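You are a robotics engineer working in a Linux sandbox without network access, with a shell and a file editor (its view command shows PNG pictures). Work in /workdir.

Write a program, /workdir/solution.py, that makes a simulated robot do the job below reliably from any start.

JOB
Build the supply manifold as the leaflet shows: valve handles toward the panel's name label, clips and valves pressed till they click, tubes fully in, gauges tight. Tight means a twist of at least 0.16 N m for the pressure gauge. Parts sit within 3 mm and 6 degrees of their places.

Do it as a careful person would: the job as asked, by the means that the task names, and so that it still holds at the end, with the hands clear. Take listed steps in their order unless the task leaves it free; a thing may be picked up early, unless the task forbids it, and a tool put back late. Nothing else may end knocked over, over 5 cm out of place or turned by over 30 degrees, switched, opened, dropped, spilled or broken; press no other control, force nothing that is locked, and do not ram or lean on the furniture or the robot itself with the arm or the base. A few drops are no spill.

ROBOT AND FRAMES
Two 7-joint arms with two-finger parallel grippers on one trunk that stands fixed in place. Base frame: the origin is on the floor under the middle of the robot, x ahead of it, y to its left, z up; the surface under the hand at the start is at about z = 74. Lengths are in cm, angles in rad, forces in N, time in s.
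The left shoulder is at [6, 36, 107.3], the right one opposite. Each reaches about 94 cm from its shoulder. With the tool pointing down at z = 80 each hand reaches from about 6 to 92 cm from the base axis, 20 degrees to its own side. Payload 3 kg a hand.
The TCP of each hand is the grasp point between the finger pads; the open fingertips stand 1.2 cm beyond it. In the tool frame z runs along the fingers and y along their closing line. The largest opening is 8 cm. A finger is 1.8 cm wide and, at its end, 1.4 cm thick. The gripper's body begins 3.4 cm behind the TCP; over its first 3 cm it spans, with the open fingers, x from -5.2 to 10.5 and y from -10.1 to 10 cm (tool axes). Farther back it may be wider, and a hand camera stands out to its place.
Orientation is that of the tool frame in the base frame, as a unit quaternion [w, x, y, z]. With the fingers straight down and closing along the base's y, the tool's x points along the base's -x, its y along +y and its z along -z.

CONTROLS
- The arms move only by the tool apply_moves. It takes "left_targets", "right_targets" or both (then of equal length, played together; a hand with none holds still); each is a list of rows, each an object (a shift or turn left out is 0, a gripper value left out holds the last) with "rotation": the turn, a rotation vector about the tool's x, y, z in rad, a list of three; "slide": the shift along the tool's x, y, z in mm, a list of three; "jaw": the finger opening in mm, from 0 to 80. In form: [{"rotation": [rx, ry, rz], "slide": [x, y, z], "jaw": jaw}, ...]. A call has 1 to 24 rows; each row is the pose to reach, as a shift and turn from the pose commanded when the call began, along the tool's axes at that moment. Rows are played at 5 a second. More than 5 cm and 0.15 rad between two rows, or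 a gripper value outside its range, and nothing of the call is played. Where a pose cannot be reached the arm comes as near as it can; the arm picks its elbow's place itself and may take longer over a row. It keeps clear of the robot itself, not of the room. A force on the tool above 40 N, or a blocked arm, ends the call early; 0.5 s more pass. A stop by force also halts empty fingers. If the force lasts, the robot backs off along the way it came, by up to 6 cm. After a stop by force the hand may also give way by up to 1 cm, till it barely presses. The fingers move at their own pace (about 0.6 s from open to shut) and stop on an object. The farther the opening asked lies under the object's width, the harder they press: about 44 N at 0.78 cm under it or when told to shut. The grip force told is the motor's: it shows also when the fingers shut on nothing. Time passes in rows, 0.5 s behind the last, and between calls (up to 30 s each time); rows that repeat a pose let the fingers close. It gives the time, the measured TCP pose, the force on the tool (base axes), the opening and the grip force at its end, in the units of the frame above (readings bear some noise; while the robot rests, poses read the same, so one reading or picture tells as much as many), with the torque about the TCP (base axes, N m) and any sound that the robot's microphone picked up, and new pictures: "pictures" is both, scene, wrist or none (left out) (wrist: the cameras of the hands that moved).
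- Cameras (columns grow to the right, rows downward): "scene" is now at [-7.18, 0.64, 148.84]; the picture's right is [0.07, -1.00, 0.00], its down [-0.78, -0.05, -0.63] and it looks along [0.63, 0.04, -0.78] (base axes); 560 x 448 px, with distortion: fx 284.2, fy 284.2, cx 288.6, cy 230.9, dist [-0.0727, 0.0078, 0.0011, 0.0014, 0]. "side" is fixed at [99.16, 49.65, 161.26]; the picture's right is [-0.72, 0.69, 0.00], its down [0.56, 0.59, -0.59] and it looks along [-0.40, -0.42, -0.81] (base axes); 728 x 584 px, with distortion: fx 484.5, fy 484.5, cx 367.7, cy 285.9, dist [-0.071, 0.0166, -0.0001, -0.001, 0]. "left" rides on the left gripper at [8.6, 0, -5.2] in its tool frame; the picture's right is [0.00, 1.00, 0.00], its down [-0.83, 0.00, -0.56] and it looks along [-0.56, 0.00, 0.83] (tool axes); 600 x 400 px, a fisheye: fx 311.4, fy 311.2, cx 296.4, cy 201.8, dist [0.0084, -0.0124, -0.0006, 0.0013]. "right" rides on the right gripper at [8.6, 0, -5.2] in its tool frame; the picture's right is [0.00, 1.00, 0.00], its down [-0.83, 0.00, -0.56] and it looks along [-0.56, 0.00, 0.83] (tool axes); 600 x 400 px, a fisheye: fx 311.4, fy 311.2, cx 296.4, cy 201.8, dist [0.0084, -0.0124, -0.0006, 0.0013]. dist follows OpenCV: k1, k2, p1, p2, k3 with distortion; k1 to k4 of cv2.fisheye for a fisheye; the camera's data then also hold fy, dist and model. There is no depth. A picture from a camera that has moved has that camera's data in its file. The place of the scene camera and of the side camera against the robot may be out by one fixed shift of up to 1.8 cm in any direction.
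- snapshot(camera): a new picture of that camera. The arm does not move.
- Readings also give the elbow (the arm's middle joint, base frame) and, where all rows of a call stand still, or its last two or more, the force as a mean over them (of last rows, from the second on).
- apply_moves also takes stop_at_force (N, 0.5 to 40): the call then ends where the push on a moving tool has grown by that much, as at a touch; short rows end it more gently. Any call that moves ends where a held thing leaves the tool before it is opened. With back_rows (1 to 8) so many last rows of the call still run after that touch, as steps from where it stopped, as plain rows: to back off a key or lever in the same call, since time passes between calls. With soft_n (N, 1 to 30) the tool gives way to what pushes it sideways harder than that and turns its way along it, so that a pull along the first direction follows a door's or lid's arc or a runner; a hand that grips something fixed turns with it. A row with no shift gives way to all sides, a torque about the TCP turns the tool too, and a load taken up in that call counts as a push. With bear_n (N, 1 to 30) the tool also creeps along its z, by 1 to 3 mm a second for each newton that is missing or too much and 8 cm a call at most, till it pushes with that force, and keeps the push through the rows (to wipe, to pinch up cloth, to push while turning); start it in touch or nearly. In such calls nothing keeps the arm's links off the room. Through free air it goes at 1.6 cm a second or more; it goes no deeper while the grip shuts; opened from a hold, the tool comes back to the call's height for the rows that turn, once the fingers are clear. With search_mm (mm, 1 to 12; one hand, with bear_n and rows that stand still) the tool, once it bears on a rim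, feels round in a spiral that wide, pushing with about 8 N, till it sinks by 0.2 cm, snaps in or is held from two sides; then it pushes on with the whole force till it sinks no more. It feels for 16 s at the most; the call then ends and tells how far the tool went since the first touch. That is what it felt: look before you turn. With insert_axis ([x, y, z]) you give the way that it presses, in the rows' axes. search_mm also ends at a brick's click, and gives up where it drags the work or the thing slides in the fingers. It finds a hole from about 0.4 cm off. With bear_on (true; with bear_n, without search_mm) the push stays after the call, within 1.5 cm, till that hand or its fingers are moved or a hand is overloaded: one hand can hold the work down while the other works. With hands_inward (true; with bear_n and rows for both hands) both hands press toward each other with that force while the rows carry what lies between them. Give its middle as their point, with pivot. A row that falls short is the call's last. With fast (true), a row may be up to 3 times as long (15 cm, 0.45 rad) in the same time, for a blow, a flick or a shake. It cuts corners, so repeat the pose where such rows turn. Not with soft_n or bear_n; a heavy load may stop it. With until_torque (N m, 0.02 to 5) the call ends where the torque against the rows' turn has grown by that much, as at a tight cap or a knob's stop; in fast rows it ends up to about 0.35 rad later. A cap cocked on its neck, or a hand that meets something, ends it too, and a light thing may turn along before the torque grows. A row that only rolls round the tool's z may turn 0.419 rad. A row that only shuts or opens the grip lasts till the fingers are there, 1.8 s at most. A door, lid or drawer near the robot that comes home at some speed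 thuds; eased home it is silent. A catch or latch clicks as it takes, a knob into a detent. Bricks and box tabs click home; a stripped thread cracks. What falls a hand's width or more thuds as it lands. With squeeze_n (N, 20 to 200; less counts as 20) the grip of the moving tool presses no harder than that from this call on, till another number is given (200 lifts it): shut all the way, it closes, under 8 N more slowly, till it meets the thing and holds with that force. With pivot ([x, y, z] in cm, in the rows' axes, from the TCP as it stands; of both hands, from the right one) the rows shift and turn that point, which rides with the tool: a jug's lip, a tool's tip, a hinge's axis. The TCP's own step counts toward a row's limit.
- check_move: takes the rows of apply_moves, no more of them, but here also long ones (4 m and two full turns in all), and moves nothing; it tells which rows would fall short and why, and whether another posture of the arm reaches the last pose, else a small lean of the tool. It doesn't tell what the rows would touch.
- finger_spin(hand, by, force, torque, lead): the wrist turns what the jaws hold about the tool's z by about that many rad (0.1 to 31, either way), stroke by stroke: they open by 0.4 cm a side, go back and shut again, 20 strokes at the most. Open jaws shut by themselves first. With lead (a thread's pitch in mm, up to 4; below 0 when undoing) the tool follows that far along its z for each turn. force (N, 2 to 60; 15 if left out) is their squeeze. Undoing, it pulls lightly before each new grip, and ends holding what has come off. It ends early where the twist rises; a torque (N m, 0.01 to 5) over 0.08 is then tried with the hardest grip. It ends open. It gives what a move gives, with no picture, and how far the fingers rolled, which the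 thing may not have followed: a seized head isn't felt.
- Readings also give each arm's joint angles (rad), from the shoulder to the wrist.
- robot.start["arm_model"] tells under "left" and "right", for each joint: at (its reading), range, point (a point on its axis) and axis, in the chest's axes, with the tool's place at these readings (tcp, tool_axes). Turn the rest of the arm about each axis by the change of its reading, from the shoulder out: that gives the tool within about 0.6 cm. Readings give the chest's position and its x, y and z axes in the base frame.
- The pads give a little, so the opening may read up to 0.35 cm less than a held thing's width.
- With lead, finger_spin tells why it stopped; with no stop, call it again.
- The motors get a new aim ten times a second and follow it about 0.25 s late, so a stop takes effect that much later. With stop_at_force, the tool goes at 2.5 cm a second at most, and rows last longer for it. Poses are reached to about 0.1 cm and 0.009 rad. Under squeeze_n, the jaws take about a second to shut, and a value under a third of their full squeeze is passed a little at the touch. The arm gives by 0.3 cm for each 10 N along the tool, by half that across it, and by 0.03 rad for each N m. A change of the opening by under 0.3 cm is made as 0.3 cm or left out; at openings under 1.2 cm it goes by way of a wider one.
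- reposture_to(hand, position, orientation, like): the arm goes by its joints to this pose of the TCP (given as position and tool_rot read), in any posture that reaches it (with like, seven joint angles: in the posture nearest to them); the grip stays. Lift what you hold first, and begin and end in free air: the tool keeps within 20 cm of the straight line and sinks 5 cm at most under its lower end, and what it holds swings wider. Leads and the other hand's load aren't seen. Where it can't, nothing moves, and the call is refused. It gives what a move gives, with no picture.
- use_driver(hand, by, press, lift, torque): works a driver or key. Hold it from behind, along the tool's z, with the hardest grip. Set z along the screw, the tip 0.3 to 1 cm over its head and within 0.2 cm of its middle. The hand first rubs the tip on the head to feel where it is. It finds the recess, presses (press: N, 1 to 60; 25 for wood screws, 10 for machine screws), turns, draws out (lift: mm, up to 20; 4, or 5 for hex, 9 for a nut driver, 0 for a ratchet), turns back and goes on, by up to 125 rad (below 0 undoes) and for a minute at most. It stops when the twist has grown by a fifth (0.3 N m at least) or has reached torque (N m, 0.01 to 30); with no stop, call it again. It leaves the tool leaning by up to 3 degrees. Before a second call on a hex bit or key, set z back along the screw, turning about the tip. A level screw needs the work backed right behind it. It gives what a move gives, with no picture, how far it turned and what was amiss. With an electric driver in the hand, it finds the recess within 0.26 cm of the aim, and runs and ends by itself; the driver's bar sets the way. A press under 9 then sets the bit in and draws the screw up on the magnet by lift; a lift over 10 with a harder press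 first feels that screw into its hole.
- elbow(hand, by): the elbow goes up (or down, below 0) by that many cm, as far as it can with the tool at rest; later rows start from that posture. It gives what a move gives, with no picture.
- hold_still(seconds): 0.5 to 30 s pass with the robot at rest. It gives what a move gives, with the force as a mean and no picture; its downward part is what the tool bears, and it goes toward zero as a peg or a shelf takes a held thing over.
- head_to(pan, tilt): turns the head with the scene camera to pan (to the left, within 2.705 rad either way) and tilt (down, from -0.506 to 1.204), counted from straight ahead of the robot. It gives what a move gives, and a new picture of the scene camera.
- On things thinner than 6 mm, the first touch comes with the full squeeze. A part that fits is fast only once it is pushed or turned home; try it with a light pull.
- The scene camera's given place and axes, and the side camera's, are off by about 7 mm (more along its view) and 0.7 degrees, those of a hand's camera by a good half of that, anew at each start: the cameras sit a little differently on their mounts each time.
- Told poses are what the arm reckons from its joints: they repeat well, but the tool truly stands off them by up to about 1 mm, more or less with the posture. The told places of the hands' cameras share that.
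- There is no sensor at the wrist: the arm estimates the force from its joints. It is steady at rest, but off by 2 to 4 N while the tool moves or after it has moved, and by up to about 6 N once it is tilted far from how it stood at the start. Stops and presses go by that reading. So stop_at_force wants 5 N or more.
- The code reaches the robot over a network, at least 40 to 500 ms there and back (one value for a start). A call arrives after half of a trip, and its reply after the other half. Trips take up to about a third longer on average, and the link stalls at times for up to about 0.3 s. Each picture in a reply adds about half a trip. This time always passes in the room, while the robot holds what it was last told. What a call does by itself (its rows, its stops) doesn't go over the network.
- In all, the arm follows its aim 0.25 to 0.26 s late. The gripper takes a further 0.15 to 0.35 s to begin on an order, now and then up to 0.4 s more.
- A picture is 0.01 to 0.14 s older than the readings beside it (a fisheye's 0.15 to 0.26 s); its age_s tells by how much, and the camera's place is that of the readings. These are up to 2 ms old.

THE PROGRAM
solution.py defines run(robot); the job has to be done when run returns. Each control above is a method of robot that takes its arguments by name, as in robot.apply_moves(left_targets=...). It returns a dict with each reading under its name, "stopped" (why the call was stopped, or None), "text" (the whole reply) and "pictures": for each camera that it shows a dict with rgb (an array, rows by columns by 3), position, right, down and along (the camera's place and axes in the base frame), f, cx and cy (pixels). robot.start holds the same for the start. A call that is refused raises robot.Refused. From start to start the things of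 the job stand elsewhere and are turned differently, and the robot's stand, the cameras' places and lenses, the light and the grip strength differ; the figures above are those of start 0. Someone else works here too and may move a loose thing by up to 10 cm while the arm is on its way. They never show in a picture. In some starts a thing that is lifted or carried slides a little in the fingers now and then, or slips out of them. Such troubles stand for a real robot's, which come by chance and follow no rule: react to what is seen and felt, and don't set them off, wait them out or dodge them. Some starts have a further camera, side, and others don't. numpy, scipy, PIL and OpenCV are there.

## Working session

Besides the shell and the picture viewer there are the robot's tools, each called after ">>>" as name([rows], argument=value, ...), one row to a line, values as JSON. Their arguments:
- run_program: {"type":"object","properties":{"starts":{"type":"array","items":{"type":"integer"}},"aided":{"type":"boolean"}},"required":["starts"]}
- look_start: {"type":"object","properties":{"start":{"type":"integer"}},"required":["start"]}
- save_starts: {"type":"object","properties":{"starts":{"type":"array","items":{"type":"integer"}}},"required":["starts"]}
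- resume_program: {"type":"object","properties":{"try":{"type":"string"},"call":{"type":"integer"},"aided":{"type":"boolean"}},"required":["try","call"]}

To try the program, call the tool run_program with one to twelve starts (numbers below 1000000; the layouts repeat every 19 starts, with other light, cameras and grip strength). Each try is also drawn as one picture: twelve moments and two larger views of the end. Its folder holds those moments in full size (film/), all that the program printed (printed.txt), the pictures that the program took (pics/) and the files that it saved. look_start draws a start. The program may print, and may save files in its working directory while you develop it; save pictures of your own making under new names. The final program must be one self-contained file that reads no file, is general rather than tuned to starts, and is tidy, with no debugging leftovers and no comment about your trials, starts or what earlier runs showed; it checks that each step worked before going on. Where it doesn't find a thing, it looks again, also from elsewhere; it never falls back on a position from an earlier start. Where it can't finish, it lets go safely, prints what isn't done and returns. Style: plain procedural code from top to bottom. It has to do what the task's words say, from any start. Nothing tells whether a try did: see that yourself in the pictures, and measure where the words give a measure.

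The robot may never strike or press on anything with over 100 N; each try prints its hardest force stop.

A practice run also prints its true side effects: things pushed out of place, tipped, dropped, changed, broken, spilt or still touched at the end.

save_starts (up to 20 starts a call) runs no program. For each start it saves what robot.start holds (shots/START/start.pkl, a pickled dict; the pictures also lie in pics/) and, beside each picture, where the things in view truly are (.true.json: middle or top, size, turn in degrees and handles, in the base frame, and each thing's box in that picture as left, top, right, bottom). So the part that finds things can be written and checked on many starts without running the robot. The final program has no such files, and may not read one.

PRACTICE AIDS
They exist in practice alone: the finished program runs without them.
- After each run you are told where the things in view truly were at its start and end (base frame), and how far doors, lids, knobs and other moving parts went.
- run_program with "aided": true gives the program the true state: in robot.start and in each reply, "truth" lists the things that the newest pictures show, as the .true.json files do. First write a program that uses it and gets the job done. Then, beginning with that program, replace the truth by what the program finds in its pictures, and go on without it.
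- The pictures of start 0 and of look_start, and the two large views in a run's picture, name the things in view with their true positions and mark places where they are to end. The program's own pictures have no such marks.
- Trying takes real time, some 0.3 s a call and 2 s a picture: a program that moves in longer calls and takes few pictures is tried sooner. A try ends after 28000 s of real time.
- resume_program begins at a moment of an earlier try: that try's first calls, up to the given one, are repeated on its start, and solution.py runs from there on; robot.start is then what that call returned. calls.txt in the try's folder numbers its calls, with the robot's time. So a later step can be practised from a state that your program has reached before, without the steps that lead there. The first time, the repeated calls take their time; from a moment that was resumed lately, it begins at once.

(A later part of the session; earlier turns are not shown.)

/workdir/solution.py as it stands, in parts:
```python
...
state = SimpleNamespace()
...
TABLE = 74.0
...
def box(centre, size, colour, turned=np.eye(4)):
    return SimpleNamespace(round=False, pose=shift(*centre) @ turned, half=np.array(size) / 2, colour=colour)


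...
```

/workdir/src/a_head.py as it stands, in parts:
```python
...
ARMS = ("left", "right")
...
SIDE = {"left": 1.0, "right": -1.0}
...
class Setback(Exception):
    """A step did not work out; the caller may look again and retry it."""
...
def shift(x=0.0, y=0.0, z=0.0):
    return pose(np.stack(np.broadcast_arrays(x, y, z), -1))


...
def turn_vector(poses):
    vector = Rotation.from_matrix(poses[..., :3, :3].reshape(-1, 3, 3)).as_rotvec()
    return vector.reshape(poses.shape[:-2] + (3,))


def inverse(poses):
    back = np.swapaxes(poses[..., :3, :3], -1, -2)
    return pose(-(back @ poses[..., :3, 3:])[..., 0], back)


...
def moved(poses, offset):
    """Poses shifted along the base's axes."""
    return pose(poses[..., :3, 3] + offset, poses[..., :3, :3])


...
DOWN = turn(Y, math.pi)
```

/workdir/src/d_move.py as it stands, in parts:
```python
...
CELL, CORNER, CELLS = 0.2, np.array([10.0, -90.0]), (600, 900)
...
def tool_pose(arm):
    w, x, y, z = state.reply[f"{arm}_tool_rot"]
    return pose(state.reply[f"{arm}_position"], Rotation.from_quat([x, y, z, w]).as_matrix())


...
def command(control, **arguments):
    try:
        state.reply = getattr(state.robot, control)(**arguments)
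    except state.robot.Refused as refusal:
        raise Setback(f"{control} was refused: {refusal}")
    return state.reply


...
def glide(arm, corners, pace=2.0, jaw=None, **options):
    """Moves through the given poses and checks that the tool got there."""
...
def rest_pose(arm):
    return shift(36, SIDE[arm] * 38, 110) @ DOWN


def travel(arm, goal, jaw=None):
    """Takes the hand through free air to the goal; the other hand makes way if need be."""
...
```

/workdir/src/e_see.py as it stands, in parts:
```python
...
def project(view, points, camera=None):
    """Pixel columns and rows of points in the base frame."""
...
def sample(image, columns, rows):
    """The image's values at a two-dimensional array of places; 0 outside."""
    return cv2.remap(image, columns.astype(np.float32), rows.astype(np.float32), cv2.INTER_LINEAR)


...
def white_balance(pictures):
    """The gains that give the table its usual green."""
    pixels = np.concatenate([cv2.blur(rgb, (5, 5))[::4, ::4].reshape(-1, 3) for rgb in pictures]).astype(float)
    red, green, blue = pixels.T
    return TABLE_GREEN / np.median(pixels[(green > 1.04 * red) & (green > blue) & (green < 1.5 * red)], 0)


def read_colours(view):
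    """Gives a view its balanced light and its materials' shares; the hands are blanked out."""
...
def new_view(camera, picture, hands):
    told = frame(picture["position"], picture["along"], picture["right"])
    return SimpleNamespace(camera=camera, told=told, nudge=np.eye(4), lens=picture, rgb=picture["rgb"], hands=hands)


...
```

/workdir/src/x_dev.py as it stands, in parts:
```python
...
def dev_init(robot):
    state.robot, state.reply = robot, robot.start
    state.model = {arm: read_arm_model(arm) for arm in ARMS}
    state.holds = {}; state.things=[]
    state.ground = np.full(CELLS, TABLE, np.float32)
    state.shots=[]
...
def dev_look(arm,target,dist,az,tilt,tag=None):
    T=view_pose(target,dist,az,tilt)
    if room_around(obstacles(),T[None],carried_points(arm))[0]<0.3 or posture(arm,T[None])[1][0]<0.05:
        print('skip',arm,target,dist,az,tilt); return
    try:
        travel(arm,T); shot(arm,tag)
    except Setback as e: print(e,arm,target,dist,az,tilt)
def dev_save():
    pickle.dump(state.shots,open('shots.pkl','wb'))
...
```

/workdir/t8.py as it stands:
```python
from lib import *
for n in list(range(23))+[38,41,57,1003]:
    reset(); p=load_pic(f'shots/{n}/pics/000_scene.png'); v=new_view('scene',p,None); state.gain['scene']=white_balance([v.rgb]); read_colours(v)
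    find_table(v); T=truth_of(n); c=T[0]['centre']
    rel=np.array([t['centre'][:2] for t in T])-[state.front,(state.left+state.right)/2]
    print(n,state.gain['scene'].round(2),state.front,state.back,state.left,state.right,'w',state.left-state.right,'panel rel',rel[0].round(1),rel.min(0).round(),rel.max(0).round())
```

View /workdir/v/a.png

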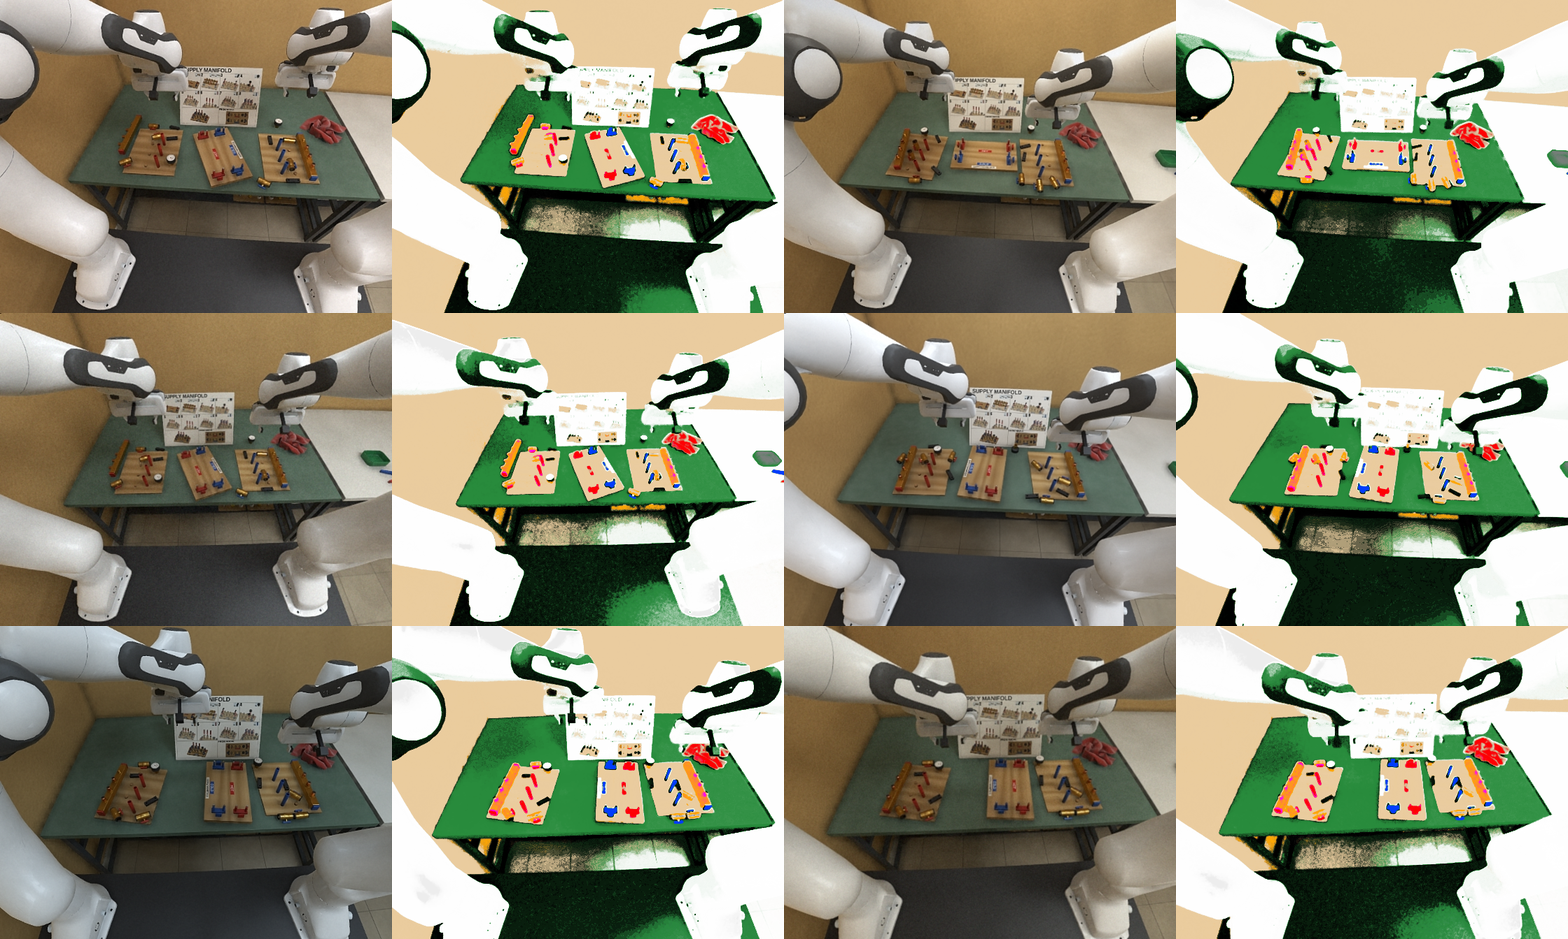

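```bash
cd /workdir; cat > src/f_find.py <<'E'
# ---------------------------------------------------------------- finding things

def find_table(view):
    """Finds the green table top in a picture from the head; there are walls at its left and behind it."""
    xs, ys = np.meshgrid(np.arange(15, 150.0), np.arange(-115, 115.0), indexing="ij")
    spots = project(view, np.stack([xs, ys, np.full_like(xs, TABLE)], -1))
    red, green, _ = np.moveaxis(sample(cv2.blur(view.light, (3, 3)), *spots), -1, 0)
    patches = ndimage.label(ndimage.binary_opening((sample(view.shares[..., 0], *spots) > 90) & (green > 1.15 * red)))[0]
    top = (patches > 0) & (np.bincount(patches.ravel())[patches] > 400)
    if top.sum() < 3000:
        raise Setback("the table is not in sight")
    state.front, state.back = xs[top.sum(1) > 20][[0, -1], 0]
    state.right, state.left = ys[0, top.sum(0) > 20][[0, -1]]
    state.middle = (state.left + state.right) / 2
    state.table = np.array([box(((state.front + state.back) / 2, state.middle, TABLE - 1),
                                (state.back - state.front, state.left - state.right, 2), "green")], SOLID)
E
python3 t8.py
```

```text
0 [1.18 1.2  1.21] 36.0 121.0 65.0 -76.0 w 141.0 panel rel [19.8  4.4] [  4. -36.] [37. 53.]
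1 [1.37 1.39 1.47] 34.0 116.0 65.0 -72.0 w 137.0 panel rel [22.9  0.7] [  8. -39.] [38. 46.]
2 [1.05 1.14 1.2 ] 31.0 106.0 62.0 -78.0 w 140.0 panel rel [25.7  1.3] [  5. -38.] [35. 48.]
3 [1.12 1.16 1.23] 36.0 121.0 75.0 -64.0 w 139.0 panel rel [22.1 -2.5] [  5. -42.] [36. 42.]
4 [0.99 1.06 1.12] 45.0 114.0 72.0 -67.0 w 139.0 panel rel [22.9  4.5] [  7. -38.] [36. 47.]
5 [1.16 1.19 1.26] 42.0 118.0 72.0 -66.0 w 138.0 panel rel [25.8  4.9] [  3. -44.] [36. 46.]
6 [1.19 1.18 1.17] 29.0 110.0 76.0 -61.0 w 137.0 panel rel [22.9  2.2] [  5. -40.] [35. 44.]
7 [0.97 1.   1.08] 43.0 125.0 59.0 -80.0 w 139.0 panel rel [29.  -2.1] [  7. -42.] [47. 44.]
8 [1.11 1.08 1.01] 36.0 102.0 55.0 -88.0 w 143.0 panel rel [21.3  9.4] [  5. -35.] [30. 45.]
9 [1.39 1.35 1.34] 46.0 98.0 58.0 -82.0 w 140.0 panel rel [22.5 -0.5] [  4. -40.] [35. 41.]
10 [1.21 1.19 1.17] 35.0 108.0 71.0 -69.0 w 140.0 panel rel [21.4  0.7] [ 11. -43.] [38. 45.]
11 [1.23 1.24 1.3 ] 34.0 97.0 70.0 -69.0 w 139.0 panel rel [22.9  0.6] [  7. -43.] [37. 43.]
12 [1.15 1.19 1.21] 40.0 106.0 71.0 -67.0 w 138.0 panel rel [22.1 -2.6] [  6. -39.] [44. 46.]
13 [1.24 1.3  1.34] 45.0 106.0 71.0 -67.0 w 138.0 panel rel [20.7  5.6] [  6. -42.] [40. 46.]
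14 [1.15 1.23 1.26] 42.0 126.0 59.0 -81.0 w 140.0 panel rel [19.7  4.3] [  3. -41.] [33. 40.]
15 [1.7  1.6  1.57] 29.0 113.0 62.0 -77.0 w 139.0 panel rel [22.2 -5.7] [  8. -41.] [39. 44.]
16 [1.19 1.2  1.2 ] 41.0 117.0 78.0 -62.0 w 140.0 panel rel [25.5  1.6] [  6. -43.] [35. 46.]
17 [1.35 1.37 1.49] 25.0 96.0 71.0 -66.0 w 137.0 panel rel [24.   0.2] [  6. -42.] [34. 51.]
18 [1.64 1.62 1.65] 34.0 115.0 72.0 -66.0 w 138.0 panel rel [22.1 -4. ] [  7. -43.] [36. 44.]
19 [1.28 1.27 1.25] 34.0 113.0 71.0 -69.0 w 140.0 panel rel [21.8 -2.1] [  6. -43.] [39. 47.]
20 [1.28 1.34 1.42] 36.0 119.0 67.0 -72.0 w 139.0 panel rel [20.9 -0.3] [  6. -40.] [36. 45.]
21 [1.35 1.37 1.4 ] 32.0 115.0 61.0 -78.0 w 139.0 panel rel [24.7  1.8] [  4. -38.] [34. 49.]
22 [1.15 1.23 1.34] 35.0 118.0 72.0 -68.0 w 140.0 panel rel [23.1  1. ] [  6. -39.] [37. 45.]
38 [1.39 1.39 1.47] 36.0 118.0 68.0 -70.0 w 138.0 panel rel [19.8 -0.1] [  4. -41.] [37. 49.]
41 [1.08 1.11 1.17] 35.0 117.0 72.0 -65.0 w 137.0 panel rel [23.1 -0.5] [  6. -40.] [37. 44.]
57 [1.35 1.34 1.36] 37.0 114.0 67.0 -72.0 w 139.0 panel rel [18.8  1.4] [  3. -39.] [36. 50.]
1003 [1.46 1.49 1.6 ] 30.0 113.0 62.0 -78.0 w 140.0 panel rel [21.2 -5.2] [  7. -40.] [38. 45.]
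```

```bash
cd /workdir; sed -i 's/state.front, state.back = xs\[top.sum(1) > 20\]\[\[0, -1\], 0\]/state.front, state.back = xs[top.sum(1) > 20][0, 0], xs[top].max()/' src/f_find.py
cat > e4.py <<'E'
def run(robot):
    dev_init(robot)
    state.mount={k:np.eye(4) for k in ('left','right','scene')}; state.gain={}
    state.ground[:]=83; state.ground[int((64-10)/CELL):]=103
    for arm in ARMS:
        T=tool_pose(arm); glide(arm,moved(T,Z*max(0,108-T[2,3])),4.0)
    for arm in ARMS: travel(arm,rest_pose(arm),jaw=8)
    v=new_view('scene',robot.snapshot(camera='scene')['pictures']['scene'],None); state.gain['scene']=white_balance([v.rgb]); read_colours(v); find_table(v)
    fx,cy=state.front,state.middle
    xs=CORNER[0]+CELL*np.arange(CELLS[0]); ys=CORNER[1]+CELL*np.arange(CELLS[1])
    state.ground[:]=82.6
    state.ground[:,np.abs(ys-cy)<30]=np.clip(TABLE+(xs-fx-38)*2.0,82.6,104)[:,None]
    state.ground[:,ys>state.left-1]=200
    print(fx,cy,state.left)
    for arm in ARMS:
        s=SIDE[arm]
        for x,y,az,d,t in ((26,30,0,42,0.35),(30,4,-0.4,42,0.45)):
            dev_look(arm,(fx+x,cy+s*y,76),d,az*s,t,'high')
        for az in (0.9,-0.2,-1.5,-2.8):
            dev_look(arm,(fx+21,cy+3*s,76),30,az*s,0.5,'panel')
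        for az in (-3.0,-2.0,-1.0,0,1.0):
            dev_look(arm,(fx+22,cy+s*34,76),32,az*s,0.55,'ring')
        for dx,dy in ((36,30),(22,44),(8,34),(16,20)):
            dev_look(arm,(fx+dx,cy+s*dy,76),29,0,0.3 if dx>30 else 0.15,'top')
        if CLOSE:
            names=[t for t in robot.start['truth'] if t['centre'][1]*s>cy*s+12]
            done=set()
            for t in names:
                key=(t['name'],t['tilt']>45)
                if key in done: continue
                done.add(key)
                for az in (-2.6,-1.0,0.7):
                    dev_look(arm,np.array(t['centre']),19,az*s,0.55,'close')
        travel(arm,rest_pose(arm))
    dev_save()
    if CLOSE:
        arm='left'; travel(arm,shift(fx+20,cy+5,95)@DOWN)
        row=lambda x,y,z:[{'slide':[x*k/3,y*k/3,z*k/3]} for k in (1,2,3,3)]
        p=tool_pose(arm)[:3,3].copy(); out=[]
        for d in [(0,0,20),(0,0,10),(0,0,10)]+[(0.4,0,0)]*4+[(-0.4,0,0)]*4+[(0,0.4,0)]*4+[(0,0,10),(0,0,-10),(0,0,-10),(0,0,10),(0,0,10)]:
            command('apply_moves',left_targets=row(*d)); p+=np.array(d)*[-0.1,0.1,-0.1]
            out.append(f"{d} {np.round(tool_pose(arm)[:3,3]-p,2)} {np.round(turn_vector(tool_pose(arm)@inverse(DOWN)),3)}")
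        open('servo.txt','w').write('\n'.join(out))
E
(cat src/a_head.py src/b_kin.py src/c_shapes.py src/d_move.py src/e_see.py src/f_find.py src/x_dev.py; echo "CLOSE=True"; cat e4.py) > solution.py; sed -i "s/print('skip',arm,target,dist,az,tilt); return/print('skip',arm,tag,az); return/" solution.py src/x_dev.py
```

```text
(no output)
```

>>> run_program(starts=[3,8,7], aided=true)

```text
start 3: the program crashed; ended at 243 s after 132 calls; force stops 0; side effects: none; picture: runs/013_start3/film.png
truly, at the start (base frame, cm): manifold panel middle [58.1, 3.0, 77.4], turned -90.0 degrees; red ended header middle [59.7, 47.3, 77.5], turned 8.0 degrees; red tube middle [46.2, 34.7, 78.6], turned -94.0 degrees; red tube middle [53.2, 34.2, 78.6], turned -94.0 degrees; red tube middle [60.2, 33.7, 78.6], turned -94.0 degrees; blue ended header middle [57.0, -36.8, 77.5], turned 0.0 degrees; blue tube middle [46.5, -24.0, 78.6], turned -90.0 degrees; blue tube middle [53.5, -24.0, 78.6], turned -90.0 degrees; blue tube middle [60.5, -24.0, 78.6], turned -90.0 degrees; red handled valve middle [40.7, 34.7, 75.4], turned 16.0 degrees; red handled valve middle [53.0, 40.2, 77.8], turned -94.0 degrees; red handled valve middle [60.0, 39.7, 77.8], turned -94.0 degrees; pressure gauge middle [71.7, 38.1, 77.0], turned 85.0 degrees; bracket clip middle [46.5, 26.0, 75.3], turned 144.0 degrees; bracket clip middle [68.5, 30.1, 75.5], turned 120.0 degrees; blue handled valve middle [42.4, -30.8, 76.1], turned -72.0 degrees
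truly, at the end (base frame, cm): manifold panel middle [58.1, 3.0, 77.4], turned -90.0 degrees; red ended header middle [59.7, 47.3, 77.5], turned 8.0 degrees; red tube middle [46.2, 34.7, 78.6], turned -94.0 degrees; red tube middle [53.2, 34.2, 78.6], turned -94.0 degrees; red tube middle [60.2, 33.7, 78.6], turned -94.0 degrees; blue ended header middle [57.0, -36.8, 77.5], turned 0.0 degrees; blue tube middle [46.5, -24.0, 78.6], turned -90.0 degrees; blue tube middle [53.5, -24.0, 78.6], turned -90.0 degrees; blue tube middle [60.5, -24.0, 78.6], turned -90.0 degrees; red handled valve middle [40.7, 34.7, 75.4], turned 16.0 degrees; red handled valve middle [53.0, 40.2, 77.8], turned -94.0 degrees; red handled valve middle [60.0, 39.7, 77.8], turned -94.0 degrees; pressure gauge middle [71.7, 38.1, 77.0], turned 85.0 degrees; bracket clip middle [46.5, 26.0, 75.3], turned 144.0 degrees; bracket clip middle [68.5, 30.1, 75.5], turned 120.0 degrees; blue handled valve middle [42.4, -30.8, 76.1], turned -72.0 degrees
36.0 5.5 75.0
Traceback (most recent call last):
  File "solution.py", line 934, in run
    command('apply_moves',left_targets=row(*d)); p+=np.array(d)*[-0.1,0.1,-0.1]
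    ~~~~~~~^^^^^^^^^^^^^^^^^^^^^^^^^^^^^^^^^^^^
  File "solution.py", line 890, in command
    last='' if not rows else f"{len(rows)} rows to {np.round(rows[-1]['slide'],1)} {np.round(rows[-1]['rotation'],2)} jaw {rows[-1].get('jaw')}"
                                                                                             ~~~~~~~~^^^^^^^^^^^^
KeyError: 'rotation'

start 8: the program crashed; ended at 312 s after 140 calls; force stops 0; side effects: none; picture: runs/013_start8/film.png
truly, at the start (base frame, cm): manifold panel middle [57.3, -7.1, 77.4], turned 1.0 degrees; red ended header middle [52.8, 28.6, 77.5], turned -9.0 degrees; red tube middle [45.5, 17.3, 78.6], turned -97.0 degrees; red tube middle [52.5, 16.5, 78.6], turned -97.0 degrees; red tube middle [59.4, 15.6, 78.6], turned -97.0 degrees; blue ended header middle [57.0, -51.8, 77.5], turned 0.0 degrees; blue tube middle [46.5, -39.0, 78.6], turned -90.0 degrees; blue tube middle [53.5, -39.0, 78.6], turned -90.0 degrees; blue tube middle [60.5, -39.0, 78.6], turned -90.0 degrees; red handled valve middle [41.7, 12.0, 76.1], turned 163.0 degrees; red handled valve middle [52.5, 22.5, 77.8], turned -97.0 degrees; red handled valve middle [59.5, 21.7, 77.8], turned -97.0 degrees; pressure gauge middle [65.5, 21.5, 77.0], turned -102.0 degrees; bracket clip middle [52.5, 6.5, 74.9], turned 86.0 degrees; bracket clip middle [65.7, 11.3, 75.5], turned 27.0 degrees; blue handled valve middle [40.9, -40.6, 75.4], turned -3.0 degrees
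truly, at the end (base frame, cm): manifold panel middle [57.3, -7.1, 77.4], turned 1.0 degrees; red ended header middle [52.8, 28.6, 77.5], turned -9.0 degrees; red tube middle [45.5, 17.3, 78.6], turned -97.0 degrees; red tube middle [52.5, 16.5, 78.6], turned -97.0 degrees; red tube middle [59.4, 15.6, 78.6], turned -97.0 degrees; blue ended header middle [57.0, -51.8, 77.5], turned 0.0 degrees; blue tube middle [46.5, -39.0, 78.6], turned -90.0 degrees; blue tube middle [53.5, -39.0, 78.6], turned -90.0 degrees; blue tube middle [60.5, -39.0, 78.6], turned -90.0 degrees; red handled valve middle [41.7, 12.0, 76.1], turned 163.0 degrees; red handled valve middle [52.5, 22.5, 77.8], turned -97.0 degrees; red handled valve middle [59.5, 21.7, 77.8], turned -97.0 degrees; pressure gauge middle [65.5, 21.5, 77.0], turned -102.0 degrees; bracket clip middle [52.5, 6.5, 74.9], turned 86.0 degrees; bracket clip middle [65.7, 11.3, 75.5], turned 27.0 degrees; blue handled valve middle [40.9, -40.6, 75.4], turned -3.0 degrees
36.0 -16.0 55.0
Traceback (most recent call last):
  File "solution.py", line 934, in run
    command('apply_moves',left_targets=row(*d)); p+=np.array(d)*[-0.1,0.1,-0.1]
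    ~~~~~~~^^^^^^^^^^^^^^^^^^^^^^^^^^^^^^^^^^^^
  File "solution.py", line 890, in command
    last='' if not rows else f"{len(rows)} rows to {np.round(rows[-1]['slide'],1)} {np.round(rows[-1]['rotation'],2)} jaw {rows[-1].get('jaw')}"
                                                                                             ~~~~~~~~^^^^^^^^^^^^
KeyError: 'rotation'

start 7: the program crashed; ended at 208 s after 119 calls; force stops 0; side effects: none; picture: runs/013_start7/film.png
truly, at the start (base frame, cm): manifold panel middle [72.0, -12.6, 77.4], turned -88.0 degrees; red ended header middle [67.8, 33.6, 77.5], turned -171.0 degrees; red tube middle [55.7, 17.4, 78.6], turned -82.0 degrees; red tube middle [62.7, 18.4, 78.6], turned -82.0 degrees; red tube middle [69.6, 19.4, 78.6], turned -82.0 degrees; blue ended header middle [62.0, -52.4, 77.5], turned -171.0 degrees; blue tube middle [56.7, -41.0, 78.6], turned -86.0 degrees; blue tube middle [63.7, -40.5, 78.6], turned -86.0 degrees; blue tube middle [70.6, -40.0, 78.6], turned -86.0 degrees; red handled valve middle [51.2, 9.4, 75.4], turned 2.0 degrees; red handled valve middle [58.0, 11.8, 76.1], turned 148.0 degrees; red handled valve middle [49.9, 20.9, 75.4], turned 8.0 degrees; pressure gauge middle [89.7, 15.2, 76.1], turned -8.0 degrees; bracket clip middle [64.5, 12.7, 75.5], turned -18.0 degrees; bracket clip middle [76.2, 19.0, 75.5], turned 87.0 degrees; blue handled valve middle [53.4, -35.9, 76.1], turned -150.0 degrees
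truly, at the end (base frame, cm): manifold panel middle [72.0, -12.6, 77.4], turned -88.0 degrees; red ended header middle [67.8, 33.6, 77.5], turned -171.0 degrees; red tube middle [55.7, 17.4, 78.6], turned -82.0 degrees; red tube middle [62.7, 18.4, 78.6], turned -82.0 degrees; red tube middle [69.6, 19.4, 78.6], turned -82.0 degrees; blue ended header middle [62.0, -52.4, 77.5], turned -171.0 degrees; blue tube middle [56.7, -41.0, 78.6], turned -86.0 degrees; blue tube middle [63.7, -40.5, 78.6], turned -86.0 degrees; blue tube middle [70.6, -40.0, 78.6], turned -86.0 degrees; red handled valve middle [51.2, 9.4, 75.4], turned 2.0 degrees; red handled valve middle [58.0, 11.8, 76.1], turned 148.0 degrees; red handled valve middle [49.9, 20.9, 75.4], turned 8.0 degrees; pressure gauge middle [89.7, 15.2, 76.1], turned -8.0 degrees; bracket clip middle [64.5, 12.7, 75.5], turned -18.0 degrees; bracket clip middle [76.2, 19.0, 75.5], turned 87.0 degrees; blue handled valve middle [53.4, -35.9, 76.1], turned -150.0 degrees
43.0 -10.0 59.0
skip left close -2.6
skip left close -1.0
skip left close 0.7
Traceback (most recent call last):
  File "solution.py", line 934, in run
    command('apply_moves',left_targets=row(*d)); p+=np.array(d)*[-0.1,0.1,-0.1]
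    ~~~~~~~^^^^^^^^^^^^^^^^^^^^^^^^^^^^^^^^^^^^
  File "solution.py", line 890, in command
    last='' if not rows else f"{len(rows)} rows to {np.round(rows[-1]['slide'],1)} {np.round(rows[-1]['rotation'],2)} jaw {rows[-1].get('jaw')}"
                                                                                             ~~~~~~~~^^^^^^^^^^^^
KeyError: 'rotation'
```

```bash
cd /workdir; ls runs/013_start3 ; sed -i "s/{'slide':\[x\*k\/3,y\*k\/3,z\*k\/3\]}/{'rotation':[0,0,0],'slide':[x*k\/3,y*k\/3,z*k\/3]}/; s/    if CLOSE:\n        arm='left'/XX/" e4.py; python3 - <<'E'
s=open('e4.py').read()
s=s.replace("    if CLOSE:\n        arm='left'","    if abs(fx-41.5)<1:\n        arm='left'")
open('e4.py','w').write(s)
E
(cat src/a_head.py src/b_kin.py src/c_shapes.py src/d_move.py src/e_see.py src/f_find.py src/x_dev.py; echo "CLOSE=False"; cat e4.py) > solution.py; grep -c . runs/013_start8/log.txt; grep reposture runs/013_start*/log.txt | cut -c1-120; python3 - <<'E'
import re
for n in (3,8,7):
    L=open(f'/workdir/runs/013_start{n}/log.txt').read().split('\n')
    print(n,sum(' 2 rows' in l for l in L),len(L))
E
```

```text
calls.txt
film
film.png
log.txt
pics
printed.txt
shots.pkl
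solution.py
78
3 1 74
8 3 79
7 3 67
```

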